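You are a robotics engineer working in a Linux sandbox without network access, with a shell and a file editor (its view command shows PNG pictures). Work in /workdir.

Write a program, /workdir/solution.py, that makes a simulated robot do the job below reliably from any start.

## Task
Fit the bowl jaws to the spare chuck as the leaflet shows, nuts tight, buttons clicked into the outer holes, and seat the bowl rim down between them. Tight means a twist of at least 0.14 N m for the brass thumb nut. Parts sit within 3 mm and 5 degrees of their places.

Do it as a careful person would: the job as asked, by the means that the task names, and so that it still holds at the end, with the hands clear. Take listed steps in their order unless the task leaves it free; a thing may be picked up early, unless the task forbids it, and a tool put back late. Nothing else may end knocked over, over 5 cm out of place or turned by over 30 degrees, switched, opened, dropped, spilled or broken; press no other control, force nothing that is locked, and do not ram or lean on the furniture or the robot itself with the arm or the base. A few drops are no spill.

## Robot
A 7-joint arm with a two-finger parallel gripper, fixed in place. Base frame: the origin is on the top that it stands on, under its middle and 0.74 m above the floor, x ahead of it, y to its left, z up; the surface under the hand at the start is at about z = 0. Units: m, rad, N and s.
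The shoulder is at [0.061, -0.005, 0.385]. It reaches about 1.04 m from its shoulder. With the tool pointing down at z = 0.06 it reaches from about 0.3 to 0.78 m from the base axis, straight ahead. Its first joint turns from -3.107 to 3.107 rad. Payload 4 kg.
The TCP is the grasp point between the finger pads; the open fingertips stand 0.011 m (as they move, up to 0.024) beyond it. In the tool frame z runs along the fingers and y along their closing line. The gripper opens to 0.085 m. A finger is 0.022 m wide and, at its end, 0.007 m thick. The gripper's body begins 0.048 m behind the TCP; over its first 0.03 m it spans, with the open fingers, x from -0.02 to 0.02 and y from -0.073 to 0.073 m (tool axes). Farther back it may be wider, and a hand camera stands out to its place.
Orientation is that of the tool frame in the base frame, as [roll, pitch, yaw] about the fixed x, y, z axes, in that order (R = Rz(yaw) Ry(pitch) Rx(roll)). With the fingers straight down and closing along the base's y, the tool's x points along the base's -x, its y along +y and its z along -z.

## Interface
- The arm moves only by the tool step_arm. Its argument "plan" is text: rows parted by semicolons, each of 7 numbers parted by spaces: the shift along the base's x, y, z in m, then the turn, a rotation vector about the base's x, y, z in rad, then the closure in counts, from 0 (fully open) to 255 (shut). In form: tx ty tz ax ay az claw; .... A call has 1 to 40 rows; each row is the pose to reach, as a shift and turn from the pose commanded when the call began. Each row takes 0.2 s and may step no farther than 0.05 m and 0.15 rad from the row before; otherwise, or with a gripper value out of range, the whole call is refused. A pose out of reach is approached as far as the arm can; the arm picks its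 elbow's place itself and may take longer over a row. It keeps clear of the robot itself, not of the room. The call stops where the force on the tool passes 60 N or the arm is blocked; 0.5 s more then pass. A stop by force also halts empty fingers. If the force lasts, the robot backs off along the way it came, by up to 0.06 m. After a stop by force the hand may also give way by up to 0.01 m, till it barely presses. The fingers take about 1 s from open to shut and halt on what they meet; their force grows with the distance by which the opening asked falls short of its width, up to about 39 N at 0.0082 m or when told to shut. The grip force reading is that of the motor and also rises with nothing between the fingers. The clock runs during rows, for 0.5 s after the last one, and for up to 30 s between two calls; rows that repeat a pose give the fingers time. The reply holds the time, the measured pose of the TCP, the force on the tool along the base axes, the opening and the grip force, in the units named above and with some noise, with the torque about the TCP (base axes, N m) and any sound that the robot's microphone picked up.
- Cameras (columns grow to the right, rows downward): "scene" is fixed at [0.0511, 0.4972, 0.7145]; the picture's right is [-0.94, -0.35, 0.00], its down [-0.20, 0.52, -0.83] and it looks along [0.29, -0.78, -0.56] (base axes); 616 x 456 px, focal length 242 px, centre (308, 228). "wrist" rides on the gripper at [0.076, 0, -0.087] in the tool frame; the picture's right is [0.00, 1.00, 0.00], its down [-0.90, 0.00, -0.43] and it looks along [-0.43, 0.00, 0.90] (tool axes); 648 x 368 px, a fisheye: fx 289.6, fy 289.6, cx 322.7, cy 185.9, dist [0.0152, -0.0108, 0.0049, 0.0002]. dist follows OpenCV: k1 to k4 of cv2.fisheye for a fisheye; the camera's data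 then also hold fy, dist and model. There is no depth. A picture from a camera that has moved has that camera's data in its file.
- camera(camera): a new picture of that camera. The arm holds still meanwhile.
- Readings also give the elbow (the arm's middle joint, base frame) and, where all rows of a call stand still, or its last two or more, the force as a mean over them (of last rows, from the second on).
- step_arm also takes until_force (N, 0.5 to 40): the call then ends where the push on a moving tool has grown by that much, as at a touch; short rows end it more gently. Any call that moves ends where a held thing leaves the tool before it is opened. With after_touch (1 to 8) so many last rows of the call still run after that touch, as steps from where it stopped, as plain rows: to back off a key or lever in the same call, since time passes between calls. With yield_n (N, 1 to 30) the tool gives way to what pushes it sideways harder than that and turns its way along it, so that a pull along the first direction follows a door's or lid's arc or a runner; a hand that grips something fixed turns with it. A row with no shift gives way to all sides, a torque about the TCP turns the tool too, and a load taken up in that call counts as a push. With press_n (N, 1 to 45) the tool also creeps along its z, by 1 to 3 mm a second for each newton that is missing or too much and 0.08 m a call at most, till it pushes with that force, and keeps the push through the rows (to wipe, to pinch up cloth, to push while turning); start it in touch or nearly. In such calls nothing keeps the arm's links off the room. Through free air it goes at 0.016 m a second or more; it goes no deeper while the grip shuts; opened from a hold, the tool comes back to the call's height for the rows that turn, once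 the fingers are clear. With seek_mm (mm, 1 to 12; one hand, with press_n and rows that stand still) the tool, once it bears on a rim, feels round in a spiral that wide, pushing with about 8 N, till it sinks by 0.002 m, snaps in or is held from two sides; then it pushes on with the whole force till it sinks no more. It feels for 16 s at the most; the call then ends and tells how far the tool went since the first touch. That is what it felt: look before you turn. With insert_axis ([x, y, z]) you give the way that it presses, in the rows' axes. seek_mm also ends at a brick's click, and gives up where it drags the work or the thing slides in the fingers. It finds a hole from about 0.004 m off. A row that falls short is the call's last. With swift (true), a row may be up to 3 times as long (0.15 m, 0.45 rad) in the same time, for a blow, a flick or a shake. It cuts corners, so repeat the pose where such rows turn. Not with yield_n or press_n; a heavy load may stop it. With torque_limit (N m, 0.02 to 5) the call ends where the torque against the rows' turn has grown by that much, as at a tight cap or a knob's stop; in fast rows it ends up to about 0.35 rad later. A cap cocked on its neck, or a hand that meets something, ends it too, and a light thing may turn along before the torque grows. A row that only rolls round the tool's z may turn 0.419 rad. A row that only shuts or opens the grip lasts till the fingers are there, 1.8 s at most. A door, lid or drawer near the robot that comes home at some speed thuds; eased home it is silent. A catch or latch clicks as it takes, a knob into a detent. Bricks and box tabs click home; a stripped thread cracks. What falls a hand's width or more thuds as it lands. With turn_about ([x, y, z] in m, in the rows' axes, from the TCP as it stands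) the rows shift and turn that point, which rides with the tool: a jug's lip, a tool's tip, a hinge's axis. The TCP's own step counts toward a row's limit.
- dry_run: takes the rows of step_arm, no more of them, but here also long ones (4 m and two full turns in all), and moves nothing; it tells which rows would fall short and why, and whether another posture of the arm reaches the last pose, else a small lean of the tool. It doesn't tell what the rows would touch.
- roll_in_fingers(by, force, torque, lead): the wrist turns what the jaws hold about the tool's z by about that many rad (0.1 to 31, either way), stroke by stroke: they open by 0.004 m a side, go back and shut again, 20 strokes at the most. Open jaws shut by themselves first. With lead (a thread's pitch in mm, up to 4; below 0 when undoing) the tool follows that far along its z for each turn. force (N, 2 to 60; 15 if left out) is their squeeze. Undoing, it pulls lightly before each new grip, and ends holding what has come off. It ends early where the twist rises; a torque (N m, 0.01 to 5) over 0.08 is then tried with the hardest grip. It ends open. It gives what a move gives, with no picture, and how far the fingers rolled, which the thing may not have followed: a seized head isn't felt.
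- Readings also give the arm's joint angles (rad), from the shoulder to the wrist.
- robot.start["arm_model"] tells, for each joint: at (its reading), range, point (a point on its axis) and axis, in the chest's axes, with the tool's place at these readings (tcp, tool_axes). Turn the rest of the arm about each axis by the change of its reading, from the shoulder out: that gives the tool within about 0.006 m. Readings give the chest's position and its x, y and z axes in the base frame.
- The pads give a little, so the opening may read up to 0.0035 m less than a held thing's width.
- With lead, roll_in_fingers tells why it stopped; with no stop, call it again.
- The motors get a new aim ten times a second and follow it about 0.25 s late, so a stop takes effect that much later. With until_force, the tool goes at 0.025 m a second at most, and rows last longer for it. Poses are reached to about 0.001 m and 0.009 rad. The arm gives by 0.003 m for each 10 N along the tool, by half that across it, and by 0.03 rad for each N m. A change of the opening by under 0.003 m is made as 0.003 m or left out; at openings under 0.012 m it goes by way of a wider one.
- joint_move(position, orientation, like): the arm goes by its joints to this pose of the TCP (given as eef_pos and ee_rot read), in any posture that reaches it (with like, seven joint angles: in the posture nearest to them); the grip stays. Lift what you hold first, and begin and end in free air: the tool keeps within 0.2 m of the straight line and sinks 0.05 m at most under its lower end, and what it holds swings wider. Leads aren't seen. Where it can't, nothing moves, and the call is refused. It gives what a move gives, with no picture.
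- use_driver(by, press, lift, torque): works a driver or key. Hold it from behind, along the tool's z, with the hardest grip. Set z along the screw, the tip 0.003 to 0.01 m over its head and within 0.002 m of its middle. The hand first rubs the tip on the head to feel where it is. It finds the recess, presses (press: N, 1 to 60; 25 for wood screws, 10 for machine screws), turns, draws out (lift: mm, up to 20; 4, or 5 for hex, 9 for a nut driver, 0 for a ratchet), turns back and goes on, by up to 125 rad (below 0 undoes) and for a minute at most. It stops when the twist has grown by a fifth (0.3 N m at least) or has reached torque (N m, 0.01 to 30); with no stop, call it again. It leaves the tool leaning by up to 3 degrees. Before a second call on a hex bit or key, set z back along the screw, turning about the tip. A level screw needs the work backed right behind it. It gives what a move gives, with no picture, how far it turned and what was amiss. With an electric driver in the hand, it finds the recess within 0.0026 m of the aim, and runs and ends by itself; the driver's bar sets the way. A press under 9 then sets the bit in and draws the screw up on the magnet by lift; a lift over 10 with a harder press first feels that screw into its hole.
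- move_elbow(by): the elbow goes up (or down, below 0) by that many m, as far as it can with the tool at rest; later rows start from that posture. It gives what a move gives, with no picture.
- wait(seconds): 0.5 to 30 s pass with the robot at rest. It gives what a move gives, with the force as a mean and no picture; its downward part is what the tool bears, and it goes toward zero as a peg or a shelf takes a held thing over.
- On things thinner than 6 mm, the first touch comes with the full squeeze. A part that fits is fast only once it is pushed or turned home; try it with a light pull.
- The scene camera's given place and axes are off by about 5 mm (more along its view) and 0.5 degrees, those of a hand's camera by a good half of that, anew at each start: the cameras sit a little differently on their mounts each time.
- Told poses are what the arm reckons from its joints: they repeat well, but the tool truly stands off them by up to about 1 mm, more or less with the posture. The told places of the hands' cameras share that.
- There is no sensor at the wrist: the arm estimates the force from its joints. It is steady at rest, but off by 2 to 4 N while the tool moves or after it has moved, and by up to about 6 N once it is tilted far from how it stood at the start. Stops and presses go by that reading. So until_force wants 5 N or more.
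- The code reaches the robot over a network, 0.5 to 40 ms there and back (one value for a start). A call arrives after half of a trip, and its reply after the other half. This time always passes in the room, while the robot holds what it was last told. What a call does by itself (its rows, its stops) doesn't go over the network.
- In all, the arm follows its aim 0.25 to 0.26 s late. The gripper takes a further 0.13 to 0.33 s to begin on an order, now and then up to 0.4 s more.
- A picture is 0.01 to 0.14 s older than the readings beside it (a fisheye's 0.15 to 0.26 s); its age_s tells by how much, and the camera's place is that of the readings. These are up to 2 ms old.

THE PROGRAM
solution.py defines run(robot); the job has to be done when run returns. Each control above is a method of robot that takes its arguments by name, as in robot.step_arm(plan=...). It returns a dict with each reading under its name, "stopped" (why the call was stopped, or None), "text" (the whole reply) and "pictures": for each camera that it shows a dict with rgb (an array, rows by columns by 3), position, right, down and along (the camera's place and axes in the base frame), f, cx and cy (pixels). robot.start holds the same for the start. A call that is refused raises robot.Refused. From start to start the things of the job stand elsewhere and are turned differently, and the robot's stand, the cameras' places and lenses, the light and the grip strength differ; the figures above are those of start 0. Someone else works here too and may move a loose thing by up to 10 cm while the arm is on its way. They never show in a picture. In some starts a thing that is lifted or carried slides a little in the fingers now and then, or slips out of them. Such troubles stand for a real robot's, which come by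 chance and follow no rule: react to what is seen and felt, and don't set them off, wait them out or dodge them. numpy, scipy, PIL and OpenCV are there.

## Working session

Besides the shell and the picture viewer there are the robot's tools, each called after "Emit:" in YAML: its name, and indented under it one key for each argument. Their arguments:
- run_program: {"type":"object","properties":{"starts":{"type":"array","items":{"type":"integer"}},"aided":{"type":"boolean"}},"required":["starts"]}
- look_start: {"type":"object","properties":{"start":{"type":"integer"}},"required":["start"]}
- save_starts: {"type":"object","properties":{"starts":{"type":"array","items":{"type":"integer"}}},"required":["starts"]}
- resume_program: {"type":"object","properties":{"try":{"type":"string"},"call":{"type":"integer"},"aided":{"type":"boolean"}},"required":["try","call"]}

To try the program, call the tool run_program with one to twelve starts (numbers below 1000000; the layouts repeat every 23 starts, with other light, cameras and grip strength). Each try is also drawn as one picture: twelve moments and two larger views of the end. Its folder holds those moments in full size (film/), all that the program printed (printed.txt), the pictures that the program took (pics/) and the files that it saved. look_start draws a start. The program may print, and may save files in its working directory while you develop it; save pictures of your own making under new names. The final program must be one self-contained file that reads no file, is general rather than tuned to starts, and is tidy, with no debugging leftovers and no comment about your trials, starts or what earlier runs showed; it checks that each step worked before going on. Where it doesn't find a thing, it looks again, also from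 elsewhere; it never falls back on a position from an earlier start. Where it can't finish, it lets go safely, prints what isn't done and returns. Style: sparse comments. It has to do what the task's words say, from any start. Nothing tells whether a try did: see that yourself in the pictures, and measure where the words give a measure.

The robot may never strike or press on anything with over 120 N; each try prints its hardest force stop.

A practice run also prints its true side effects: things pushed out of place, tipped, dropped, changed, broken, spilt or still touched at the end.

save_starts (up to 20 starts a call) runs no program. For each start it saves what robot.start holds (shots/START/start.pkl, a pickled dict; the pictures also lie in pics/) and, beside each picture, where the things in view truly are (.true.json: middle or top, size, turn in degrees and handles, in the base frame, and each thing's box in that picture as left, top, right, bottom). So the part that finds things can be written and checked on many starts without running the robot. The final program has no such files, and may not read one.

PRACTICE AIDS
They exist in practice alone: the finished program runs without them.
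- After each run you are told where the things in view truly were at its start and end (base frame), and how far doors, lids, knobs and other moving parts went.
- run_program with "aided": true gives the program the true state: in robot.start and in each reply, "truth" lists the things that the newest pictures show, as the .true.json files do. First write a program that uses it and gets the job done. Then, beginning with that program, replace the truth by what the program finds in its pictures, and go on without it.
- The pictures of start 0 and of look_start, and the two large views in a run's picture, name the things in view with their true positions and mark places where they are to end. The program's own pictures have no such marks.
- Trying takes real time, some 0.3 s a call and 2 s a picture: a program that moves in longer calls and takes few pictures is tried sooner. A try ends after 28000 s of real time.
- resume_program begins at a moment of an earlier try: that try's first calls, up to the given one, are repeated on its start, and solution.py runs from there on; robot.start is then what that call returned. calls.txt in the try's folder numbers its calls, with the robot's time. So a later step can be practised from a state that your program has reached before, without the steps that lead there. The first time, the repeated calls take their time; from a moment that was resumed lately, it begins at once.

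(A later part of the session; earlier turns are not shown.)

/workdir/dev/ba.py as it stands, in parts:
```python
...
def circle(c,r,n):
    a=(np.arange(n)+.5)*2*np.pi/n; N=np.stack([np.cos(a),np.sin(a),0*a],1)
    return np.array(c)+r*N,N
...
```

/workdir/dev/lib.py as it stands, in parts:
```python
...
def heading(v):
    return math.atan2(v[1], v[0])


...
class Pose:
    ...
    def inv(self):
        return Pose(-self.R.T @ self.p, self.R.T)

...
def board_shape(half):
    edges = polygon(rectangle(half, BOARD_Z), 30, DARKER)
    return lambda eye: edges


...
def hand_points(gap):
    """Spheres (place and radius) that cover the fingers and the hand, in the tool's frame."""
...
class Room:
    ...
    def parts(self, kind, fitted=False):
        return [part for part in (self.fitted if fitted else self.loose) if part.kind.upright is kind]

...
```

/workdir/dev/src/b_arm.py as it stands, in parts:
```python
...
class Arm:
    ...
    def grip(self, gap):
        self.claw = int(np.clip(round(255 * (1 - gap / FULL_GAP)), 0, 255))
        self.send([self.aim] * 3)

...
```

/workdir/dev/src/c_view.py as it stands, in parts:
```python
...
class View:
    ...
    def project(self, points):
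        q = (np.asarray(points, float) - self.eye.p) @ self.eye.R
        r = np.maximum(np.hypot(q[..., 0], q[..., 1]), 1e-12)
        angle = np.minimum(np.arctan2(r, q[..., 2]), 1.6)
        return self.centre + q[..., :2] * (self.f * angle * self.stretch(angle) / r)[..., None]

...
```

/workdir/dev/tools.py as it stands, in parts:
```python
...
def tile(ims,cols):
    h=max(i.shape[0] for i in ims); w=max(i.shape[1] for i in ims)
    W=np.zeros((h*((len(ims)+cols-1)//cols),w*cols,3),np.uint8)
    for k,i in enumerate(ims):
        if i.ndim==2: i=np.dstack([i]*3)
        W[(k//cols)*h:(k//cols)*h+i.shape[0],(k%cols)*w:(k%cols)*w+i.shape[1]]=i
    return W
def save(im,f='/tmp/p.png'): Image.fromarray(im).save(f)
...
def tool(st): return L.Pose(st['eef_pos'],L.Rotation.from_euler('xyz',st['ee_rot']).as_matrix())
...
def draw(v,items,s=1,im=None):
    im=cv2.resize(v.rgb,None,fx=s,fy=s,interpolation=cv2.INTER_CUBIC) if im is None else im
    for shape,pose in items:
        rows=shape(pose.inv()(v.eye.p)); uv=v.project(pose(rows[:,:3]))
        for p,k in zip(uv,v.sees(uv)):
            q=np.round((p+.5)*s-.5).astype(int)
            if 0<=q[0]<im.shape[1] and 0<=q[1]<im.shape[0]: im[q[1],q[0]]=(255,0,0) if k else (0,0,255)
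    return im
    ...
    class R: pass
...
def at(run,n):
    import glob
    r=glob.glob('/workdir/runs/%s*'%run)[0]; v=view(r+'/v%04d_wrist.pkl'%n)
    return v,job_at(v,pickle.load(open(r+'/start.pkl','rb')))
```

```bash
cd /workdir/dev; cat src/c_view.py; cat tools.py devwrap.py; cat notes.sh lg.sh build.sh
```

```text
LIGHTER, DARKER = 1, -1


class View:
    """A wrist picture, placed by the tool's pose and the camera's true mount."""

    def __init__(self, picture, tool, mount, gap):
        self.rgb = np.ascontiguousarray(picture['rgb'][..., :3], np.uint8)
        self.light = ((self.rgb / 255.0) ** 2.2).astype(np.float32)
        self.f = picture['f']
        self.centre = np.array([picture['cx'], picture['cy']])
        self.k = picture['dist']
        self.size = np.array(self.rgb.shape[1::-1])
        self.tool, self.eye, self.gap = tool, tool @ mount, gap
        self.clear = self.unhidden()

    def unhidden(self):
        """The pixels that show the room: neither the fingers nor the lens's rim."""
        hidden = np.zeros(self.rgb.shape[:2], np.uint8)
        h, t = self.gap / 2, tip_length(self.gap)
        pad = [(h, t), (h + 0.008, t), (h + 0.014, t - 0.02), (h + 0.014, t - 0.04), (h, t - 0.04)]
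        links = [(h + 0.004, t - 0.04), (h + 0.03, t - 0.037), (max(h + 0.036, 0.055), t - 0.06),
                 (0.07, -0.085), (0.004, -0.085), (0.004, -0.07)]
        for side in (-1, 1):
            for width, outline in ((0.0115, pad), (0.02, links)):
                corners = [[x, side * y, z] for x in (-width, 0, width) for y, z in outline]
                cv2.fillConvexPoly(hidden, cv2.convexHull(self.project(self.tool(corners)).round().astype(np.int32)), 1)
        hidden = cv2.dilate(hidden, np.ones((5, 5), np.uint8))
        v, u = np.indices(hidden.shape)
        clear = (hidden == 0) & (np.hypot(u - self.centre[0], v - self.centre[1]) < 1.08 * self.f)
        clear[:3] = clear[-22:] = clear[:, :3] = clear[:, -3:] = False
        return clear

    def blank(self, corners):
        """Leaves out what lies within the outline of these corners."""
        corners = np.vstack([np.linspace(a, b, 8) for a, b in itertools.combinations(corners, 2)])
        corners = corners[unit(corners - self.eye.p) @ self.eye.R[:, 2] > 0.1]
        if len(corners) > 2:
            mask = np.zeros(self.clear.shape, np.uint8)
            cv2.fillConvexPoly(mask, cv2.convexHull(self.project(corners).round().astype(np.int32)), 1)
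            self.clear &= mask == 0

    def stretch(self, angle):
        a = angle * angle
        return 1 + a * (self.k[0] + a * (self.k[1] + a * (self.k[2] + a * self.k[3])))

    def project(self, points):
        q = (np.asarray(points, float) - self.eye.p) @ self.eye.R
        r = np.maximum(np.hypot(q[..., 0], q[..., 1]), 1e-12)
        angle = np.minimum(np.arctan2(r, q[..., 2]), 1.6)
        return self.centre + q[..., :2] * (self.f * angle * self.stretch(angle) / r)[..., None]

    def rays(self, uv):
        xy = (np.asarray(uv, float) - self.centre) / self.f
        r = np.maximum(np.linalg.norm(xy, axis=-1, keepdims=True), 1e-12)
        angle = r
        for _ in range(5):
            angle = r / self.stretch(angle)
        return np.concatenate([xy * np.sin(angle) / r, np.cos(angle)], -1) @ self.eye.R.T

    def on_level(self, uv, z):
        d = self.rays(uv)
        return self.eye.p + d * ((z - self.eye.p[2]) / np.minimum(d[..., 2:], -1e-3))

    def sees(self, uv):
        at = np.clip(np.round(uv).astype(int), 0, self.size - 1)
        return self.clear[at[..., 1], at[..., 0]]

    def sample(self, image, uv):
        uv = uv.astype(np.float32)
        return cv2.remap(image, uv[..., 0], uv[..., 1], cv2.INTER_LINEAR, borderMode=cv2.BORDER_REPLICATE)

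    def edges(self, points, outward, along, polarity, reach):
        """The picture's edge next to each model point: its place, normal and strength.

        Polarity tells how the outside differs: LIGHTER, DARKER or, if 0, in any way."""
        uv = self.project(points)
        tangent = unit(self.project(points + 1e-4 * along) - uv)
        normal = tangent[:, ::-1] * [-1, 1]
        normal *= np.where(np.sum((self.project(points + 1e-4 * outward) - uv) * normal, 1) < 0, -1, 1)[:, None]
        s = np.arange(-reach - 3, reach + 3.01, 0.25)
        across = uv[:, None] + normal[:, None] * s[:, None]
        profile = sum(self.sample(self.light, across + k * tangent[:, None]) for k in (-0.8, 0, 0.8)) / 3
        slope = gaussian_filter1d(profile, 2.5, axis=1, order=1, mode='nearest') * 4
        level = gaussian_filter1d(profile.mean(2), 8, axis=1, mode='nearest')
        sign = polarity[:, None]
        change = np.where(sign == 0, np.linalg.norm(slope, axis=2) / 1.7, sign * slope.mean(2))
        strength = change / np.sqrt(level + 0.01) * 115
        peak = (change >= np.roll(change, 1, 1)) & (change > np.roll(change, -1, 1)) & (np.abs(s) <= reach)
        score = np.where(peak, strength * np.exp(-0.5 * (s / reach) ** 2), 0)
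        row, i = np.arange(len(uv)), np.clip(score.argmax(1), 1, len(s) - 2)
        a, b, c = change[row, i - 1], change[row, i], change[row, i + 1]
        offset = s[i] + 0.25 * np.clip(0.5 * (a - c) / np.minimum(a - 2 * b + c, -1e-9), -1, 1)
        weight = np.where(score[row, i] > 2.0, np.minimum(strength[row, i] / 12, 1), 0)
        return offset, normal, weight, self.sees(uv) & self.sees(uv + normal * offset[:, None])


class Plan:
    """Views redrawn as seen from straight above, true to scale at one height."""

    def __init__(self, views, centre, half, cell, z):
        self.cell, n = cell, int(2 * half / cell)
        self.corner = at_height(centre, z) - [half, half, 0]
        self.places = self.corner + np.dstack([*np.indices((n, n))[::-1], np.zeros((n, n))]) * cell
        total, count = np.zeros((n, n, 3), np.float32), np.zeros((n, n), np.float32)
        for view in views:
            uv = view.project(self.places)
            seen = view.sees(uv)
            total += np.log(view.sample(view.light, uv) + 0.004) * seen[..., None]
            count += seen
        self.seen = count > 0
        log = total / np.maximum(count, 1)[..., None]
        self.shade, self.red, self.yellow = log.mean(2), log[..., 0] - log[..., 1], log[..., 1] - log[..., 2]

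    def peaks(self, score, floor, spacing, most):
        """The cells of the best local maxima."""
        k = 2 * int(spacing / self.cell) + 1
        j, i = np.nonzero((score >= cv2.dilate(score, np.ones((k, k), np.uint8))) & (score > floor))
        return [(j[n], i[n]) for n in np.argsort(-score[j, i])[:most]]

    def mean(self, image, region):
        """The image's mean over the seen part of a sliding region, and the share seen."""
        kernel = (region / region.sum()).astype(np.float32)
        share = cv2.filter2D(self.seen.astype(np.float32), -1, kernel, borderType=cv2.BORDER_CONSTANT)
        total = cv2.filter2D((image * self.seen).astype(np.float32), -1, kernel, borderType=cv2.BORDER_CONSTANT)
        return total / np.maximum(share, 0.02), share

    def search(self, image, regions, half, angles, grain, floor, most, share=0.75):
        """Poses at which the image is higher in the first of two regions than in the second."""
        g = np.arange(-int(half / self.cell), int(half / self.cell) + 1) * self.cell
        x, y = np.meshgrid(g, g)
        best, best_angle = np.zeros_like(self.shade), np.zeros_like(self.shade)
        for a in angles:
            pair = regions(x * math.cos(a) + y * math.sin(a), y * math.cos(a) - x * math.sin(a))
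            (high, seen), (low, seen_too) = (self.mean(image, region) for region in pair)
            scatter = sum(self.mean(image ** 2, region)[0] for region in pair) - high ** 2 - low ** 2
            score = (high - low) / np.sqrt(np.abs(scatter) + grain ** 2) * (seen > share) * (seen_too > share / 2)
            best_angle[score > best] = a
            best = np.maximum(best, score)
        return [Pose(self.places[c], yawed(best_angle[c])) for c in self.peaks(best, floor, 0.6 * half, most)]


def ring(centre, radius, n, polarity, arc=(0, 2 * math.pi)):
    """Model points of a level circle: place, outward normal, tangent and polarity in each row."""
    a = arc[0] + (np.arange(n) + 0.5) / n * (arc[1] - arc[0])
    out = np.stack([np.cos(a), np.sin(a), 0 * a], 1)
    return np.c_[centre + radius * out, out, cross(Z, out), np.full(n, polarity)]


def stroke(a, b, n, polarity, outward=None):
    """Model points of a straight edge; by default its outside is on the right."""
    a, b = np.array(a, float), np.array(b, float)
    along = unit(b - a)
    outward = cross(along, Z) if outward is None else outward
    places = a + 1.5 * MM * along + np.linspace(0, 1, n)[:, None] * (b - a - 3 * MM * along)
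    return np.c_[places, np.tile(np.r_[outward, along, polarity], (n, 1))]


def placed(shape, pose, eye):
    """The model points of a shape that stands at this pose."""
    rows = shape(pose.inv()(eye))
    return np.c_[pose(rows[:, :3]), rows[:, 3:6] @ pose.R.T, rows[:, 6:9] @ pose.R.T, rows[:, 9]]


def facing(rows, eye):
    return np.sum((eye - rows[:, :3]) * rows[:, 3:6], 1) > 0


def outline(rows, eye, height):
    """The silhouette of a prism whose top edge is given."""
    rows = rows.copy()
    rows[facing(rows, eye), 2] -= height
    return rows


class Fit:
    """Lays a shape's edges onto one or more views.

    `loose` gives the spread allowed to the shape's shift and turn in the frame `axes` (0 holds it).
    With `mount` the camera's place on the hand is fitted too."""

    def __init__(self, views, shape, pose, loose, reaches=(6, 4, 2.5, 1.5, 1.5), axes=None, mount=None):
        self.pose, self.mount = pose, mount
        axes = np.eye(3) if axes is None else axes
        spread = np.r_[loose, [0.006] * 3 + [0.008] * 3 if mount else [0] * 6]
        free = spread > 0
        total = np.zeros(free.sum())
        for reach in reaches:
            found = [self.observe(view, shape, reach, axes) for view in views]
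            J, offset, weight = (np.concatenate(x) for x in zip(*found))
            J, prior = J[:, free], (0.5 / spread[free]) ** 2
            step = np.zeros(free.sum())
            for scale in reach * np.array([1, 0.7, 0.5, 0.35, 0.25, 0.25, 0.25]):
                w = weight / (1 + ((J @ step - offset) / max(scale, 0.35)) ** 2) ** 2
                step = np.linalg.solve(J.T @ (J * w[:, None]) + np.diag(prior), J.T @ (w * offset) - prior * total)
            total += step
            full = np.zeros(12)
            full[free] = step
            self.pose = Pose(self.pose.p + axes @ full[:3], turn(axes @ full[3:6]) @ self.pose.R)
            if mount:
                self.mount = self.mount @ Pose(full[6:9], turn(full[9:]))
                for view in views:
                    view.eye = view.tool @ self.mount
        self.count = len(offset)
        self.match = float(np.sum((np.abs(J @ step - offset) < 0.7) & (weight > 0))) / max(self.count, 1)

    def observe(self, view, shape, reach, axes):
        rows = placed(shape, self.pose, view.eye.p)
        points = rows[:, :3]
        offset, normal, weight, seen = view.edges(points, rows[:, 3:6], rows[:, 6:9], rows[:, 9], reach)
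        uv = view.project(points)
        slope = np.stack([np.sum((view.project(points + 1e-5 * e) - uv) * normal, 1) / 1e-5 for e in np.eye(3)], 1)
        J = np.c_[slope @ axes, cross(points - self.pose.p, slope) @ axes,
                  -slope @ view.eye.R, -cross(points - view.eye.p, slope) @ view.eye.R]
        return J[seen], offset[seen], weight[seen]

    def holds(self, match, count):
        return self.match >= match and self.count >= count
import sys,pickle,glob,json
sys.path.insert(0,'/workdir/dev')
from base import *
from PIL import Image
def load(f):
    o=pickle.load(open(f,'rb')); c=Cam(o['pictures']['wrist']); c.o=o; return c
def rect(c,ctr,z,half,res,yaw=0):
    n=int(2*half/res); g=(np.arange(n)-n/2+.5)*res
    X,Y=np.meshgrid(g,-g)
    P=np.stack([X,Y,0*X],-1)@rz(yaw).T+[ctr[0],ctr[1],z]
    uv=c.project(P).astype(np.float32)
    return cv2.remap(c.rgb,uv[...,0],uv[...,1],cv2.INTER_CUBIC)
def grid(im,half,res,step=0.01):
    im=im.copy(); n=im.shape[0]
    for k in range(-int(half/step),int(half/step)+1):
        i=int(round(n/2-.5+k*step/res))
        if 0<=i<n:
            col=np.array([255,0,0]) if k==0 else np.array([0,255,255])
            im[i,:]=im[i,:]*.6+col*.4; im[:,i]=im[:,i]*.6+col*.4
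    return im
def tile(ims,cols):
    h=max(i.shape[0] for i in ims); w=max(i.shape[1] for i in ims)
    W=np.zeros((h*((len(ims)+cols-1)//cols),w*cols,3),np.uint8)
    for k,i in enumerate(ims):
        if i.ndim==2: i=np.dstack([i]*3)
        W[(k//cols)*h:(k//cols)*h+i.shape[0],(k%cols)*w:(k%cols)*w+i.shape[1]]=i
    return W
def save(im,f='/tmp/p.png'): Image.fromarray(im).save(f)
import importlib, lib as L
def tool(st): return L.Pose(st['eef_pos'],L.Rotation.from_euler('xyz',st['ee_rot']).as_matrix())
def view(f, mount=None):
    o=pickle.load(open(f,'rb'))
    if 'pic' in o:
        m=mount or (L.Pose(*o['mount']) if o.get('mount') else L.NOMINAL_MOUNT)
        v=L.View(o['pic'],tool(o['state']),m,o['state']['finger_gap']); v.o=o
    else:
        st=o.get('state',o); v=L.View(o['pictures']['wrist'],tool(st),mount or L.NOMINAL_MOUNT,st['finger_gap']); v.o=o
    return v
def draw(v,items,s=1,im=None):
    im=cv2.resize(v.rgb,None,fx=s,fy=s,interpolation=cv2.INTER_CUBIC) if im is None else im
    for shape,pose in items:
        rows=shape(pose.inv()(v.eye.p)); uv=v.project(pose(rows[:,:3]))
        for p,k in zip(uv,v.sees(uv)):
            q=np.round((p+.5)*s-.5).astype(int)
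            if 0<=q[0]<im.shape[1] and 0<=q[1]<im.shape[0]: im[q[1],q[0]]=(255,0,0) if k else (0,0,255)
    return im
np.set_printoptions(precision=4, suppress=True, linewidth=200)

def job_at(v,start):
    class R: pass
    R.start=start; j=L.Job(R); w=v.o['world']; P=lambda p: None if p is None else L.Pose(*p); K={k.name+"'"*i:l for k in L.KINDS for i,l in enumerate(k.lies)}
    j.arm.read(v.o['state']); j.arm.mount=L.Pose(*v.o['mount']); r=j.room
    r.chuck,r.leaflet,r.pegs=P(w['chuck']),P(w['leaflet']),w['pegs']; r.boards={k:P(b) for k,b in w['boards'].items()}
    r.loose=[L.Part(K[n],P(p)) for n,p in w['loose']]; r.fitted=[L.Part(K[n],P(p)) for n,p in w['fitted']]; r.rebuild()
    j.held=P(w['held']); j.kind=K.get(w['kind']); j.grip=None if w['grip'] is None else L.GRIPS[j.kind][min(w['grip'],len(L.GRIPS[j.kind])-1)]
    return j
L.note=lambda *a: print(*[x.round(3) if isinstance(x,np.ndarray) else x for x in a])
def at(run,n):
    import glob
    r=glob.glob('/workdir/runs/%s*'%run)[0]; v=view(r+'/v%04d_wrist.pkl'%n)
    return v,job_at(v,pickle.load(open(r+'/start.pkl','rb')))


import pickle as _pickle
_run = run
QUIET = False


class _Spy:
    def __init__(self, robot):
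        self._r, self.start, self.Refused, self._n, self._k = robot, robot.start, robot.Refused, 0, 0
        self._last = robot.start
        self._log = open('log.txt', 'w')
        _pickle.dump({k: v for k, v in robot.start.items() if k != 'pictures'}, open('start.pkl', 'wb'))

    def __getattr__(self, name):
        def call(**kw):
            self._k += 1
            o = getattr(self._r, name)(**kw)
            short = {k: v for k, v in kw.items() if k != 'plan'}
            if 'plan' in kw:
                rows = kw['plan'].split(';')
                short['rows'] = (len(rows), rows[-1])
            if name == 'camera':
                pic = o['pictures'][kw['camera']]
                _pickle.dump(dict(pic=pic, state={k: v for k, v in self._last.items() if k not in ('pictures', 'truth')}, truth=o.get('truth'),
                                  mount=(_ARM[0].mount.p, _ARM[0].mount.R) if _ARM else None, world=_world()), open('v%04d_%s.pkl' % (self._k, kw['camera']), 'wb'))
                self.truth = o.get('truth')
                self._log.write('%d camera %s\n' % (self._k, kw['camera']))
            else:
                if 'eef_pos' in o:
                    self._last = o
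                text = ' | '.join(l for l in o['text'].split('\n') if not l.startswith(('chest', 'elbow', 'joints allow', 'truth')))
                self._log.write('%d %s %s\n     -> %s\n' % (self._k, name, short, text))
            self._log.flush()
            return o
        return call


def _name(k):
    return k.name + "'" * k.upright.lies.index(k)


def _world():
    if not _JOB:
        return None
    j = _JOB[0]; r = j.room; P = lambda p: None if p is None else (p.p, p.R)
    return dict(chuck=P(r.chuck), leaflet=P(r.leaflet), boards={k: P(v) for k, v in r.boards.items()}, pegs=r.pegs,
                loose=[(_name(p.kind), P(p.pose)) for p in r.loose], fitted=[(p.kind.name, P(p.pose)) for p in r.fitted],
                held=P(j.held), kind=j.kind and _name(j.kind), grip=j.grip and GRIPS[j.kind].index(j.grip))


_JOB = []
_jinit = Hand.__init__


def _jinit2(self, robot):
    _jinit(self, robot)
    _JOB[:] = [self]


Hand.__init__ = _jinit2
_ARM = []
_init = Arm.__init__


def _init2(self, robot):
    _init(self, robot)
    _ARM[:] = [self]


Arm.__init__ = _init2


def run(robot):
    import builtins
    spy = _Spy(robot)
    _print = builtins.print

    def both(*a, **k):
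        if not (QUIET and str(a[0]).startswith('Trying')):
            _print('[%d]' % spy._k, *a, **k)
        _print('##', *a, file=spy._log)
    globals()['print'] = both

    def note(*a):
        _print('##', *[round(float(x), 4) if isinstance(x, (float, np.floating)) else x.round(4) if isinstance(x, np.ndarray) else x for x in a], file=spy._log)
    globals()['note'] = note
    np.set_printoptions(precision=4, suppress=True, linewidth=200)
    _run(spy)
#!/bin/bash
# notes.sh RUN : the notes of a try with the numbers of their calls
awk '/^[0-9]+ /{n=$1} /^##/{ $1=""; print n ":" $0 }' /workdir/runs/$1*/log.txt | cut -c1-${2:-170}
#!/bin/bash
# lg.sh RUN FROM TO : short log lines
awk -v a=$2 -v b=$3 '/^[0-9]+ /{n=$1} n>=a && n<=b' /workdir/runs/$1*/log.txt | sed -E "s/joint angles[^|]*//g; s/grip_force[^|]*//; s/mean force[^|]*//; s/moment[^|]*//; s/time_s[^|]*//; s/'like.*//; s/'orientation.*//; s/contact_force/F/; s/eef_pos/p/; s/finger_gap/g/; s/; the commanded pose.*//; s/0\.00000/0/g; s/(\.[0-9]{4})[0-9]+/\1/g; s/\| *//g" | awk '/^ +->/{printf "%s\n",$0; next} /^[0-9]+ camera|^##/{print; next} {printf "%s",$0}' | grep -v -E '^[0-9]+ wait' | sed -E 's/ +/ /g' | cut -c1-${4:-230}
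#!/bin/bash
# build.sh [experiment.py] : dev build with the spy wrapper; build.sh final : the clean program
cd /workdir/dev
if [ "$1" = final ]; then cat src/*.py | grep -v '^ *note(' > ../solution.py; else cat src/*.py $@ devwrap.py > ../solution.py; fi
cat src/*.py > lib.py
python3 -m py_compile ../solution.py
```

```bash
cd /workdir/dev; ./notes.sh 027_start149 150 | head -120; ls ../runs/027_start149*/ | head -30; cat ../runs/027_start149*/printed.txt | tail -40
```

```text
21: cal 0.9204 [ 0.5111 -0.0466 0. ]
31: search [3, 4]
34: search [3, 4]
37: search [3, 4]
40: search [4, 4]
40: found [4, 4, 8, 1] True
47: located jaw plate [ 0.5848 -0.2601 0.0283] 0.2484 134.9206
47: grip 0.0585 0.0 0.0 True
57: feel 0.95 171 [0.1241 0.1215 0.0712] [-0.1497 -0.2501 0.0088] 0.0588
57: sight 0.94 203 [-0.0675 -0.0506]
57: offer [ -0.0754 0.3429 -21.7977]
60: feel 0.96 171 [ 0.0851 -0.0076 -0.1141] [-0.0849 0.0855 -0.0289] 0.0588
60: sight 0.89 178 [-0.0664 0.1875]
60: offer [-0.3124 0.2458 -0.3122]
62: lower 0.1121 [-0.6 2.4 5.6]
66: sight 0.66 294 [-0.0521 -0.1301]
66: confirm 0.94 0.94 199 [ 0.0945 -0.1725 0. ] 0.2919
75: grip 0.0585 0.0 0.0 True
85: feel 0.97 171 [0.2306 0.1035 0.4424] [ 0.2333 -0.5038 -0.0547] 0.0588
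85: sight 0.95 201 [ 0.2305 -0.1829]
85: offer [ 0.181 -0.0473 -21.2577]
88: feel 0.95 169 [ 0.0747 0.0008 -0.1024] [-0.1958 0.0813 -0.0515] 0.0588
88: sight 0.90 204 [-0.0763 0.412 ]
88: offer [-0.1956 0.096 0.3394]
90: lower 0.3602 [-1.3 1.3 4.5]
94: sight 0.71 326 [ 0.0629 -0.17 ]
94: confirm 0.92 0.93 200 [0.3596 0.2432 0. ] 0.3219
103: grip 0.0585 0.0 0.45 True
106: Trying again: the fingers met something beside a jaw plate.
116: grip 0.0585 5.0 0.1745 True
126: feel 0.96 172 [ 0.1815 0.111 -0.3054] [ 0.0133 -0.4053 -0.0815] 0.0588
126: sight 0.98 269 [ 0.0263 -0.1324]
126: offer [ -0.021 -0.0772 -22.3234]
129: feel 1.00 172 [-0.0456 -0.0003 0.0497] [ 0.1049 -0.0238 -0.0013] 0.0588
129: sight 0.96 233 [-0.101 0.0174]
129: offer [ 0.1764 -0.6013 -0.0701]
131: lower 0.1708 [0.6 1.8 2.5]
135: sight 0.72 372 [-0.1641 0.0026]
135: confirm 0.96 0.97 203 [-0.3122 0.2293 0. ] 0.2967
144: grip 0.0585 0.0 0.45 True
147: Trying again: the fingers met something beside a jaw plate.
157: grip 0.0585 0.0 0.45 True
160: Trying again: the fingers met something beside a jaw plate.
170: grip 0.0585 0.0 0.45 True
173: Trying again: the fingers met something beside a jaw plate.
183: grip 0.0585 0.0 0.45 True
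189: Trying again: the fingers did not take the jaw plate.
196: search [1]
203: nudge [-1.978 19.9019 0. ] [ 0.2418 0.2418 -0.9397]
213: search [1]
220: nudge [19.1482 5.7746 0. ] [ 0. 0. -1.]
230: search [1]
237: nudge [-1.0528 19.9723 0. ] [ 0.2962 0.171 -0.9397]
249: search [1]
256: nudge [19.3373 5.1056 0. ] [ 0. 0. -1.]
266: search [1]
273: nudge [-0.6961 19.9879 0. ] [ 0.2962 0.171 -0.9397]
285: search [1]
292: nudge [19.3533 5.0449 0. ] [ 0. 0. -1.]
302: search [1]
309: nudge [-0.2981 19.9978 0. ] [ 0.2962 0.171 -0.9397]
321: search [1]
328: nudge [19.5323 4.2999 0. ] [ 0. 0. -1.]
338: search [1]
345: nudge [ 0.5525 19.9924 0. ] [ 0.2962 0.171 -0.9397]
357: search [1]
364: nudge [19.5809 4.0731 0. ] [ 0. 0. -1.]
374: search [1]
381: nudge [ 1.0005 20.2124 0. ] [ 0.2962 0.171 -0.9397]
393: search [1]
400: nudge [-2.9164 19.7862 0. ] [ 0.2418 0.2418 -0.9397]
410: search [1]
417: nudge [18.7502 7.3762 0. ] [ 0. 0. -1.]
427: search [1]
434: nudge [-2.5216 19.8404 0. ] [ 0.2418 0.2418 -0.9397]
446: search [1]
453: nudge [18.9713 6.3316 0. ] [ 0. 0. -1.]
463: search [1]
470: nudge [-1.5422 19.9404 0. ] [ 0.2418 0.2418 -0.9397]
482: search [1]
489: nudge [19.1904 5.6327 0. ] [ 0. 0. -1.]
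499: search [1]
506: nudge [-1.0871 19.9704 0. ] [ 0.2418 0.2418 -0.9397]
518: search [1]
525: nudge [19.3876 4.9114 0. ] [ 0. 0. -1.]
535: search [1]
542: nudge [ 0.0022 20. 0. ] [ 0.1228 0.1228 -0.9848]
548: Stopped: the fingers did not take the jaw plate. Not fitted: 1 x jaw plate, 4 x thumb nut, 8 x button, 1 x bowl.
calls.txt
film
film.png
log.txt
pics
printed.txt
solution.py
start.pkl
v0002_wrist.pkl
v0006_wrist.pkl
v0009_wrist.pkl
v0012_wrist.pkl
v0015_wrist.pkl
v0018_wrist.pkl
v0021_wrist.pkl
v0024_wrist.pkl
v0027_wrist.pkl
v0031_wrist.pkl
v0034_wrist.pkl
v0037_wrist.pkl
v0040_wrist.pkl
v0044_wrist.pkl
v0047_wrist.pkl
v0057_wrist.pkl
v0060_wrist.pkl
v0066_wrist.pkl
v0072_wrist.pkl
v0075_wrist.pkl
v0085_wrist.pkl
v0088_wrist.pkl
[106] Trying again: the fingers met something beside a jaw plate.
[147] Trying again: the fingers met something beside a jaw plate.
[160] Trying again: the fingers met something beside a jaw plate.
[173] Trying again: the fingers met something beside a jaw plate.
[189] Trying again: the fingers did not take the jaw plate.
[548] Stopped: the fingers did not take the jaw plate. Not fitted: 1 x jaw plate, 4 x thumb nut, 8 x button, 1 x bowl.
```

```bash
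cd /workdir/dev; ./lg.sh 027_start149 100 107 260; ./lg.sh 027_start149 180 212 260; cat > t14.py <<'E'
from tools import *
v,j=at('027_start149',144)
r=j.room
for p in r.parts(L.PLATE): print(p.middle, L.heading(p.pose.R[:,0])/L.DEG, p.pose.tilt/L.DEG)
for h,b in r.boards.items(): print(h,b.p,L.heading(b.R[:,0])/L.DEG)
p=r.parts(L.PLATE)[0]
b=r.boards[L.JAW_BOARD]
print('plate in board', (b.inv()@p.pose)(L.PLATE_RIM).round(4))
c,g=j.planner.grip(p)
pose=p.pose@g.tool
sp=L.hand_points(g.opening)
print(c,g.opening,pose.p,pose.R)
print(b.inv()(pose(sp[sp[:,3]==0][:,:3])).round(4)[::1][:200][np.argsort(-np.abs(b.inv()(pose(sp[sp[:,3]==0][:,:3]))[:,1]))][-30:])
im=draw(v,[(L.plate_shape,p.pose),(L.board_shape(L.JAW_BOARD),b)],2)
save(im)
E
python3 t14.py
```

```text
100 camera wrist
101 step_arm {'rows': (6, ' -0.0000 0.0001 -0.0450 0 0 0 49')} -> p: [0.5961, -0.4069, 0.0505] ee_rot: [-3.141, 0.004, -0.677] F: [-0.5, 0.9, 1.8] g: 0.0696 
103 camera wrist
## grip 0.0585 0.0 0.45 True
104 step_arm {'rows': (3, ' 0 0 0 0 0 0 49')} -> p: [0.5961, -0.4069, 0.0506] ee_rot: [-3.141, 0.004, -0.677] F: [-0.4, 0.9, 1.8] g: 0.0696 
105 step_arm {'rows': (3, ' 0.0002 0.0000 -0.0050 0 0 0.0008 49')} -> p: [0.5963, -0.4071, 0.0459] ee_rot: [-3.141, 0.004, -0.677] F: [-0.3, 2.0, 1.0] g: 0.0696 
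106 step_arm {'until_force': 8, 'rows': (6, ' 0 0 -0.0220 0 0 0 49')} -> p: [0.5964, -0.4077, 0.0294] ee_rot: [-3.14, 0.004, -0.676] F: [-1.2, 0.9, 2.6] g: 0.0696 stopped in row 6: the force on the tool changed by as much as was asked
## Trying again: the fingers met something beside a jaw plate.
180 camera wrist
181 step_arm {'rows': (6, ' -0.0002 0.0000 -0.0450 0 0 0 49')} -> p: [0.5959, -0.4068, 0.0511] ee_rot: [3.138, 0.0, -0.676] F: [-0.2, 1.6, -0.4] g: 0.0696 
183 camera wrist
## grip 0.0585 0.0 0.45 True
184 step_arm {'rows': (3, ' 0 0 0 0 0 0 49')} -> p: [0.596, -0.4069, 0.0513] ee_rot: [3.138, 0.0, -0.676] F: [-0.1, 1.6, -0.4] g: 0.0696 
185 step_arm {'rows': (3, ' 0.0001 0.0002 -0.0050 0 0 -0.0013 49')} -> p: [0.5959, -0.4071, 0.0458] ee_rot: [3.138, 0.0, -0.676] F: [0.4, 2.0, 1.7] g: 0.0696 
186 step_arm {'until_force': 8, 'rows': (6, ' 0 0 -0.0220 0 0 0 49')} -> p: [0.5964, -0.4077, 0.0289] ee_rot: [-3.134, -0.003, -0.67] F: [-2.0, 1.6, 8.3] g: 0.07 
187 step_arm {'rows': (2, ' -0.0003 0.0005 -0.0035 0 0 0 49')} -> p: [0.5974, -0.4065, 0.0284] ee_rot: [-3.128, -0.005, -0.669] F: [-2.2, 2.6, 12.3] g: 0.0708 
188 step_arm {'rows': (2, ' -0.0010 -0.0003 -0.0031 0 0 0 49')} -> p: [0.5983, -0.4056, 0.0277] ee_rot: [-3.121, -0.007, -0.667] F: [-2.8, 6.3, 15.5] g: 0.0716 
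189 step_arm {'rows': (3, ' 0 0 0 0 0 0 255')} -> p: [0.5945, -0.4136, 0.0285] ee_rot: [3.133, -0.007, -0.681] F: [-3.1, 3.2, 5.9] g: 0.0176 stopped in row 3: the held thing left the tool
## Trying again: the fingers did not take the jaw plate.
191 step_arm {'rows': (3, ' 0 0 0 0 0 0 165')} -> p: [0.5939, -0.4178, 0.035] ee_rot: [3.128, -0.012, -0.683] F: [0.0, 0.9, -1.2] g: 0.03 
192 step_arm {'rows': (6, ' 0 0 0.0400 0 0 0 165')} -> p: [0.5947, -0.4126, 0.0654] ee_rot: [3.136, -0.01, -0.682] F: [-0.2, 2.6, -1.3] g: 0.03 
193 step_arm {'rows': (3, ' 0 0 0 0 0 0 0')} -> p: [0.5947, -0.4127, 0.0652] ee_rot: [3.136, -0.01, -0.682] F: [-0.1, 2.6, -1.3] g: 0.0848 
194 joint_move {'position': [0.5614, -0.3780, 0.2128], -> p: [0.5614, -0.3783, 0.2126] ee_rot: [-3.14, -0.319, -0.648] F: [1.4, 0.5, -1.2] g: 0.0848 
196 camera wrist
## search [1]
197 step_arm {'rows': (3, ' 0 0 0 0 0 0 0')} -> p: [0.5614, -0.3783, 0.2127] ee_rot: [-3.138, -0.318, -0.649] F: [1.4, 0.6, -1.1] g: 0.0848 
198 joint_move {'position': [0.5727, -0.3655, 0.1348], -> p: [0.5732, -0.3657, 0.135] ee_rot: [-3.138, -0.323, -0.627] F: [0.3, 1.0, 2.1] g: 0.0848 
200 camera wrist
201 joint_move {'position': [0.5722, -0.3657, 0.0808], -> p: [0.5725, -0.3657, 0.0805] ee_rot: [-3.138, -0.323, -0.627] F: [0.9, 0.9, 1.3] g: 0.0848 
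203 camera wrist
## nudge [-1.978 19.9019 0. ] [ 0.2418 0.2418 -0.9397]
204 step_arm {'rows': (3, ' 0 0 0 0 0 0 255')} -> p: [0.5726, -0.3658, 0.0809] ee_rot: [-3.138, -0.323, -0.627] F: [0.9, 0.7, 1.3] g: 0.0 
205 joint_move {'position': [0.6382, -0.4456, 0.0645], -> p: [0.6381, -0.4458, 0.0637] ee_rot: [3.138, 0.347, -2.355] F: [1.0, -1.0, 0.4] g: 0.0 
206 step_arm {'until_force': 8, 'rows': (9, ' 0 0 -0.0350 0 0 0 255')} -> p: [0.6376, -0.4456, 0.0289] ee_rot: [3.138, 0.347, -2.355] F: [1.8, -0.1, 0.9] g: 0.0 
207 step_arm {'until_force': 15, 'rows': (5, ' -0.0019 0.0199 0 0 0 0 255')} -> p: [0.636, -0.4267, 0.0305] ee_rot: [3.141, 0.347, -2.354] F: [1.4, -3.6, 0.9] g: 0.0 
208 step_arm {'rows': (2, ' 0.0004 -0.0039 0 0 0 0 255')} -> p: [0.6361, -0.4296, 0.0289] ee_rot: [3.138, 0.347, -2.354] F: [1.5, 0.8, 0.9] g: 0.0 
209 step_arm {'rows': (6, ' 0 0 0.0350 0 0 0 255')} -> p: [0.6369, -0.43, 0.0644] ee_rot: [3.14, 0.347, -2.354] F: [0.9, 0.3, -0.9] g: 0.0 
210 step_arm {'rows': (3, ' 0 0 0 0 0 0 0')} -> p: [0.6368, -0.4299, 0.0641] ee_rot: [3.14, 0.347, -2.354] F: [0.9, 0.3, -0.9] g: 0.0848 
211 joint_move {'position': [0.6036, -0.3494, 0.2128], -> p: [0.6038, -0.3492, 0.213] ee_rot: [-3.138, -0.32, -1.41] F: [0.3, 2.2, -1.1] g: 0.0848 
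[ 0.5961 -0.407   0.01  ] -38.868392565918846 0.0
(0.105, 0.13) [0.3464 0.0977 0.    ] 136.00095797152048
(0.135, 0.13) [ 0.6903 -0.2516  0.    ] -45.01920043094373
plate in board [[-0.0105 -0.1745  0.01  ]
 [ 0.0303 -0.2074  0.01  ]
 [ 0.0627 -0.2039  0.01  ]
 [ 0.0955 -0.1631  0.01  ]
 [ 0.0107 -0.1916  0.01  ]
 [ 0.0798 -0.1826  0.01  ]
 [ 0.0848 -0.1562  0.01  ]
 [ 0.0637 -0.1485  0.01  ]
 [ 0.0391 -0.1476  0.01  ]
 [ 0.0175 -0.1535  0.01  ]
 [-0.0015 -0.1655  0.01  ]
 [ 0.0434 -0.1765  0.01  ]]
0.34338068213023776 0.0685 [ 0.596  -0.4069  0.0218] [[ 0.7756 -0.6275  0.0679]
 [-0.6251 -0.7786 -0.0547]
 [ 0.0872  0.     -0.9962]]
[[ 0.0298 -0.14    0.0041]
 [ 0.0352 -0.1394  0.0045]
 [ 0.0406 -0.1388  0.005 ]
 [ 0.0461 -0.1383  0.0055]
 [ 0.0515 -0.1377  0.006 ]
 [ 0.0294 -0.1365  0.0041]
 [ 0.0348 -0.136   0.0045]
 [ 0.0403 -0.1354  0.005 ]
 [ 0.0287 -0.1351  0.01  ]
 [ 0.0457 -0.1348  0.0055]
 [ 0.0341 -0.1345  0.0105]
 [ 0.0512 -0.1342  0.006 ]
 [ 0.0396 -0.1339  0.011 ]
 [ 0.045  -0.1333  0.0115]
 [ 0.0505 -0.1328  0.012 ]
 [ 0.0278 -0.1327  0.017 ]
 [ 0.0333 -0.1321  0.0175]
 [ 0.0387 -0.1315  0.018 ]
 [ 0.0442 -0.1309  0.0184]
 [ 0.0496 -0.1303  0.0189]
 [ 0.0255 -0.1299  0.0399]
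 [ 0.0266 -0.1298  0.027 ]
 [ 0.031  -0.1293  0.0404]
 [ 0.0321 -0.1292  0.0275]
 [ 0.0364 -0.1287  0.0409]
 [ 0.0375 -0.1286  0.0279]
 [ 0.0419 -0.1282  0.0414]
 [ 0.043  -0.128   0.0284]
 [ 0.0473 -0.1276  0.0418]
 [ 0.0484 -0.1275  0.0289]]
```

View /tmp/p.png

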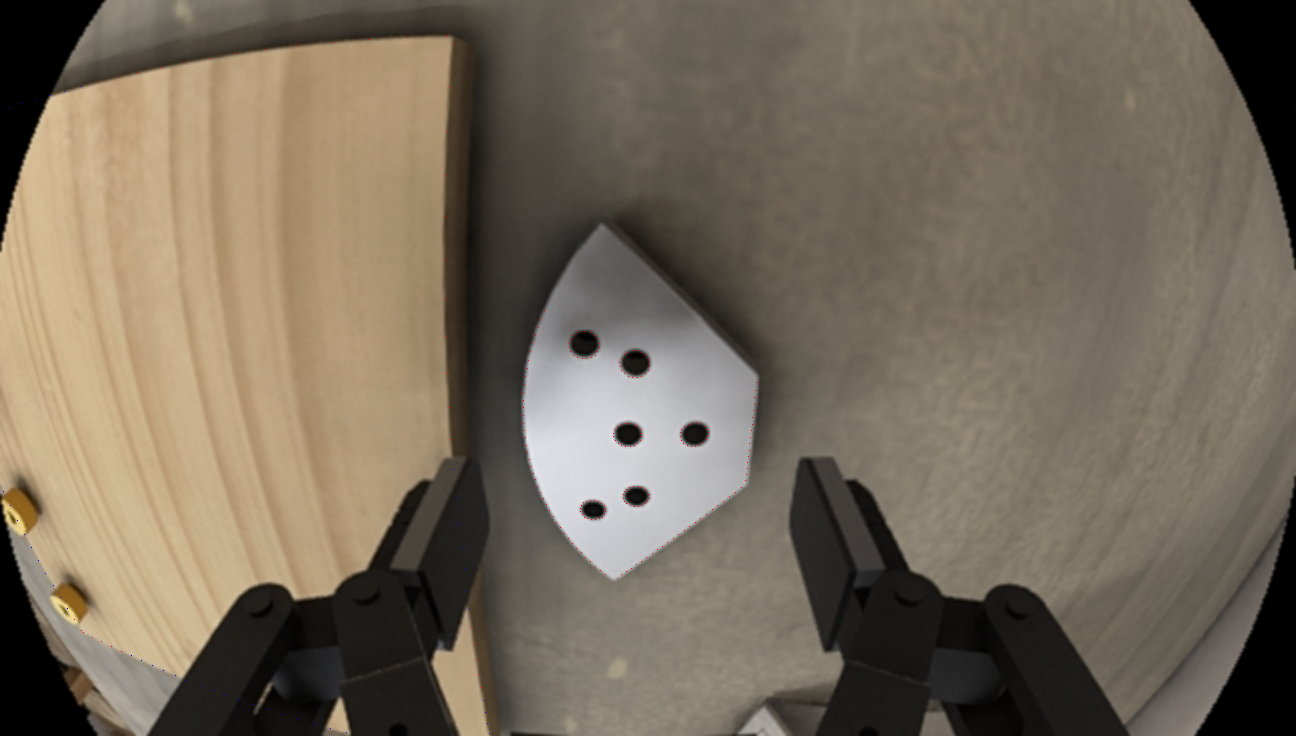

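```bash
cd /workdir/dev; cat > t15.py <<'E'
from tools import *
v,j=at('027_start149',144)
S=8
def crop(v,u0,v0,w,h,pts):
    im=cv2.resize(np.clip((v.rgb[v0:v0+h,u0:u0+w]/255.)**0.55*255,0,255).astype(np.uint8),None,fx=S,fy=S,interpolation=cv2.INTER_CUBIC)
    for P,c in pts:
        for q in v.project(P):
            q=((q-[u0,v0]+.5)*S).astype(int); cv2.circle(im,tuple(int(x) for x in q),3,c,-1)
    return im
sp=L.hand_points(round(v.gap,4)); P=sp[(sp[:,3]==0)&(sp[:,0]>0.01)][:,:3]
b=j.room.boards[L.JAW_BOARD]
E_=b(L.board_shape(L.JAW_BOARD)(None)[:,:3])
ims=[crop(v,170,215,90,130,[(v.tool(P),(255,0,0)),(E_,(0,255,0))]),crop(v,385,215,90,130,[(v.tool(P),(255,0,0))])]
save(tile(ims,2))
E
python3 t15.py
```

```text
(no output)
```

View /tmp/p.png

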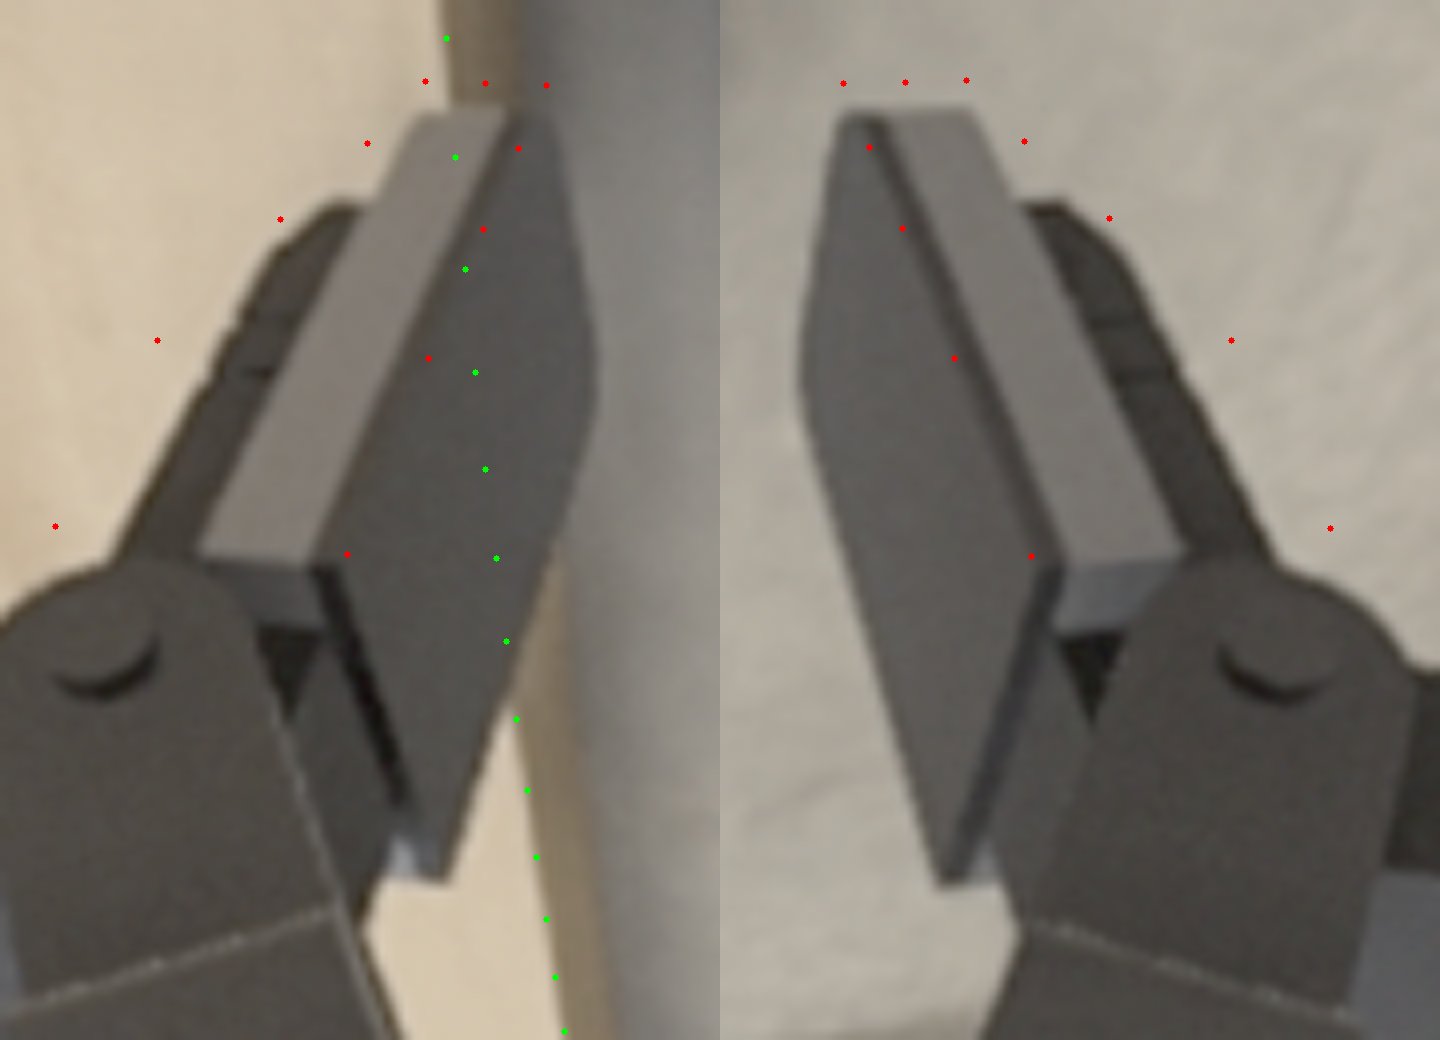

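```bash
cd /workdir/dev; cat exlib.py | head -60; echo ----; cat ex12.py; echo ----; cat ex13.py; echo ---; cat s5.py; echo ---; cat s3.py; grep -l job_at *.py; ls ../runs | tail -30
```

```text
def calibrate(arm):
    arm.swing(Pose(arm.kin.shoulder * [1, 1, 0] + 0.42 * toward(-0.26) + 0.34 * Z, hand_axes(-0.26, 0.44))); arm.pause()
    chuck = find_chuck(arm.look())
    az = arm.kin.azimuth(chuck.p)
    views = []
    for side, h, off, lat in ((0, 0.22, 0.03, 0), (-2.3, 0.135, 0.04, 0.0), (-0.8, 0.14, 0.03, 0.07), (0.8, 0.14, 0.04, -0.07), (2.3, 0.135, 0.03, 0)):
        goal = Pose(at_height(chuck.p, h) - off * toward(az + side) + lat * toward(az + side + math.pi / 2), hand_axes(az + side))
        arm.swing(goal); arm.pause()
        views.append(arm.look())
    fit = Fit(views, chuck_shape, chuck, [0.01, 0.01, 0, 0, 0, 0.1], (10, 8, 6, 4, 2.5, 1.5, 1.5), mount=arm.mount)
    arm.mount, chuck = fit.mount, fit.pose
    print('cal', fit.match, fit.count, fit.mount.p, turn_of(NOMINAL_MOUNT.R.T @ fit.mount.R), chuck.p, heading(chuck.R[:, 0]))
    return chuck


def inhand(arm, held):
    v = arm.look()
    fit = Fit([v], plate_shape, v.tool @ held, [0.01, 0.01, 0.01, 0.1, 0.1, 0.1])
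    held = v.tool.inv() @ fit.pose
    print('held', round(fit.match, 2), fit.count, held(PLATE_MID), turn_of(held.R @ np.diag([-1, 1, -1])), arm.gap, 'told diff', v.tool.p - arm.pose.p, turn_of(v.tool.R @ arm.pose.R.T))
    return held, v
----


def _do(self):
    self.persist(3, self.find_work)
    for _ in range(4):
        self.persist(16, self.advance, PLATE, JAW_BOARD, self.fit_plate)


Job.do = _do
----


HARD = [[0.4991, -0.0645], [0.5011, 0.0749], [0.5617, -0.0945], [0.5465, -0.0684], [0.5317, -0.1247], [0.5158, -0.0973], [0.545, -0.0383], [0.4807, 0.0021], [0.5069, -0.0706], [0.5196, -0.06]]
_pick = Job.pick


def _dropping_pick(self, kind):
    _pick(self, kind)
    arm, rng = self.arm, self.rng
    if self.held is None or not self.grip.square or self.drops.get(kind, 0) <= 0 or self.dropped_last:
        return
    self.drops[kind] -= 1
    self.dropped_last = True
    start, goal = arm.aim.p, at_height(self.room.chuck.p, 0.14)
    d = goal - start
    d[:2] *= max(0, 1 - 0.1 / norm(d[:2]))
    s = rng.uniform(0, 0.8)
    p = start + d * [s, s, 0] + rng.uniform(0.02, 0.07) * Z
    R = arm.aim.R if kind is PLATE else hand_axes(arm.kin.azimuth(p), rng.uniform(0, 1.1))
    pose = self.planner.spanned(Pose(p, R))
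    if arm.kin.posture(pose) is not None and self.room.gauge()(pose, self.spheres()) > 0.02:
        self.travel(pose)
    arm.grip(self.grip.opening + 0.005); arm.grip(0)
    note('dropped', kind.name, arm.pose.p)
    self.check_grip()


def _stud_only(self, seat):
    seat = self.offer(seat, 0.017)
    self.lower(seat, 8.5 * MM, 0.0012)
    self.release(0.02)
    return seat


def _do(self):
    self.drops, self.dropped_last, self.rng = {}, False, None
    self.persist(3, self.find_work)
    hard = min(apart(h, self.room.chuck.p) for h in HARD) < 0.002
    self.rng = np.random.default_rng(int(abs(self.room.chuck.p[1]) * 1e6))
    note('hard', hard)
    if not hard:
        self.drops = {PLATE: 2, NUT: 4, BUTTON: 3}
    for kind, n, home, fit in ((PLATE, 4, JAW_BOARD, self.fit_plate), (NUT, 4, JAW_BOARD, functools.partial(_stud_only, self)),
                               (BUTTON, 8, BUTTON_BOARD, self.fit_button))[:1 if hard else 3]:
        for _ in range(n):
            self.dropped_last = False
            self.persist(16, self.advance, kind, home, fit)


Job.pick, Job.do = _dropping_pick, _do
_p = print
---
from s3 import *
import time
print({k.name+str(k.upright.lies.index(k)):len(v) for k,v in GRIPS.items()})
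for s in STARTS:
    j=world(s); j.room.loose=[Part(PLATE,Pose(p,R)) for p,R,t in D[s]]
    for part in j.room.loose:
        c,g=j.planner.grip(part)
        if g and g.square: continue
        t0=time.time()
        if g:
            j.room.loose,keep=[],j.room.loose
            pk=j.planner.parking(g,g.tool.inv()); j.room.loose=keep
            print(s%23,'lean %.0f'%(math.acos(-g.tool.R[2,2])/DEG),'park',pk and pk[0].middle,'%.1fs'%(time.time()-t0)); continue
        pu=j.planner.push(part); az=j.arm.kin.azimuth(part.middle)
        print(s%23,'push',pu and (part.pose.inv()(pu[0]([0,0,.024])).round(3),(pu[1]@yawed(az)*1000).round(0),(pu[0].R[:,2]@yawed(az)).round(2)),'skew %.0f'%(wrap(az-heading(part.pose.R[:,0]),math.pi)/DEG),'%.1fs'%(time.time()-t0))
---
from survey import *
from lib import *
import lib
D=pickle.load(open('plates.pkl','rb')); RM=pickle.load(open('rooms.pkl','rb'))
class R: start=pickle.load(open('../shots/0/start.pkl','rb'))
def world(s):
    j=Job(R); r=j.room; c,jb,bb,lf=[Pose(*x) for x in RM[s]]
    r.chuck,r.leaflet,r.boards=c,lf,{JAW_BOARD:jb,BUTTON_BOARD:bb}; r.rebuild(); return j
if __name__=='__main__':
  for s in STARTS:
    j=world(s); kin=j.arm.kin; cl=j.room.gauge()
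    for p,Rm,tilt in D[s]:
        P=Pose(p,Rm); m=P(PLATE_MID); az=kin.azimuth(m); loc=yawed(az).T
        def best(yaws,rolls):
            out=[]
            for yw,rl,flip,lean,depth in itertools.product(yaws,rolls,(0,math.pi),range(-30,66,5),(8.5,7,5.5,4.5)):
                g=Grip(PLATE,(PLATE_MID,flip+yw*DEG,0.0585+abs(yw)*0.00035),lean*DEG,depth*MM)
                T=Pose(PLATE_MID-depth*MM*Z)@Pose((0,0,0),turn(rl*DEG*toward(flip+yw*DEG)))@Pose(depth*MM*Z-PLATE_MID)@g.tool
                pose=P@T
                if depth-30*abs(rl)*DEG<3.5 or not kin.in_span(pose) or not kin.in_span(pose.shifted(0.02*P.R[:,2])): continue
                out.append((abs(yw)*.1+abs(rl)*.3+g.cost,yw,rl,lean,depth,pose,g))
            for o in sorted(out,key=lambda o:o[0]):
                if j.planner.effort(o[5],np.vstack([hand_points(o[6].opening),hand_points(o[6].width)]),cl,0.6*MM) is not None: return o[1:5]
        if best([0],[0]): continue
        print(s%23,'r %.2f'%apart(m,kin.shoulder),'tilt',tilt,'n(rad,tan)',(loc@Rm[:,2])[:2].round(2),'y hd %d'%(wrap(heading(Rm[:,1])-az)/DEG),'low',(P(np.vstack([PLATE_CORNERS,[0,PLATE_OUT,0]])-PLATE_T*Z)[:,2]*1000).round(0),
           'yaw:',best(range(-40,41,5),[0]),'roll:',best([0],range(-9,10,3)),'both',best(range(-20,21,10),range(-6,7,3)))
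t4.py
t7.py
tools.py
024_start84
024_start86
024_start89
024_start91
025_start109
025_start97
026_start115
026_start116
026_start117
026_start118
026_start119
026_start120
026_start121
026_start122
026_start124
026_start132
026_start135
026_start143
027_start139
027_start140
027_start141
027_start142
027_start144
027_start145
027_start146
027_start148
027_start149
027_start152
027_start154
027_start156
```

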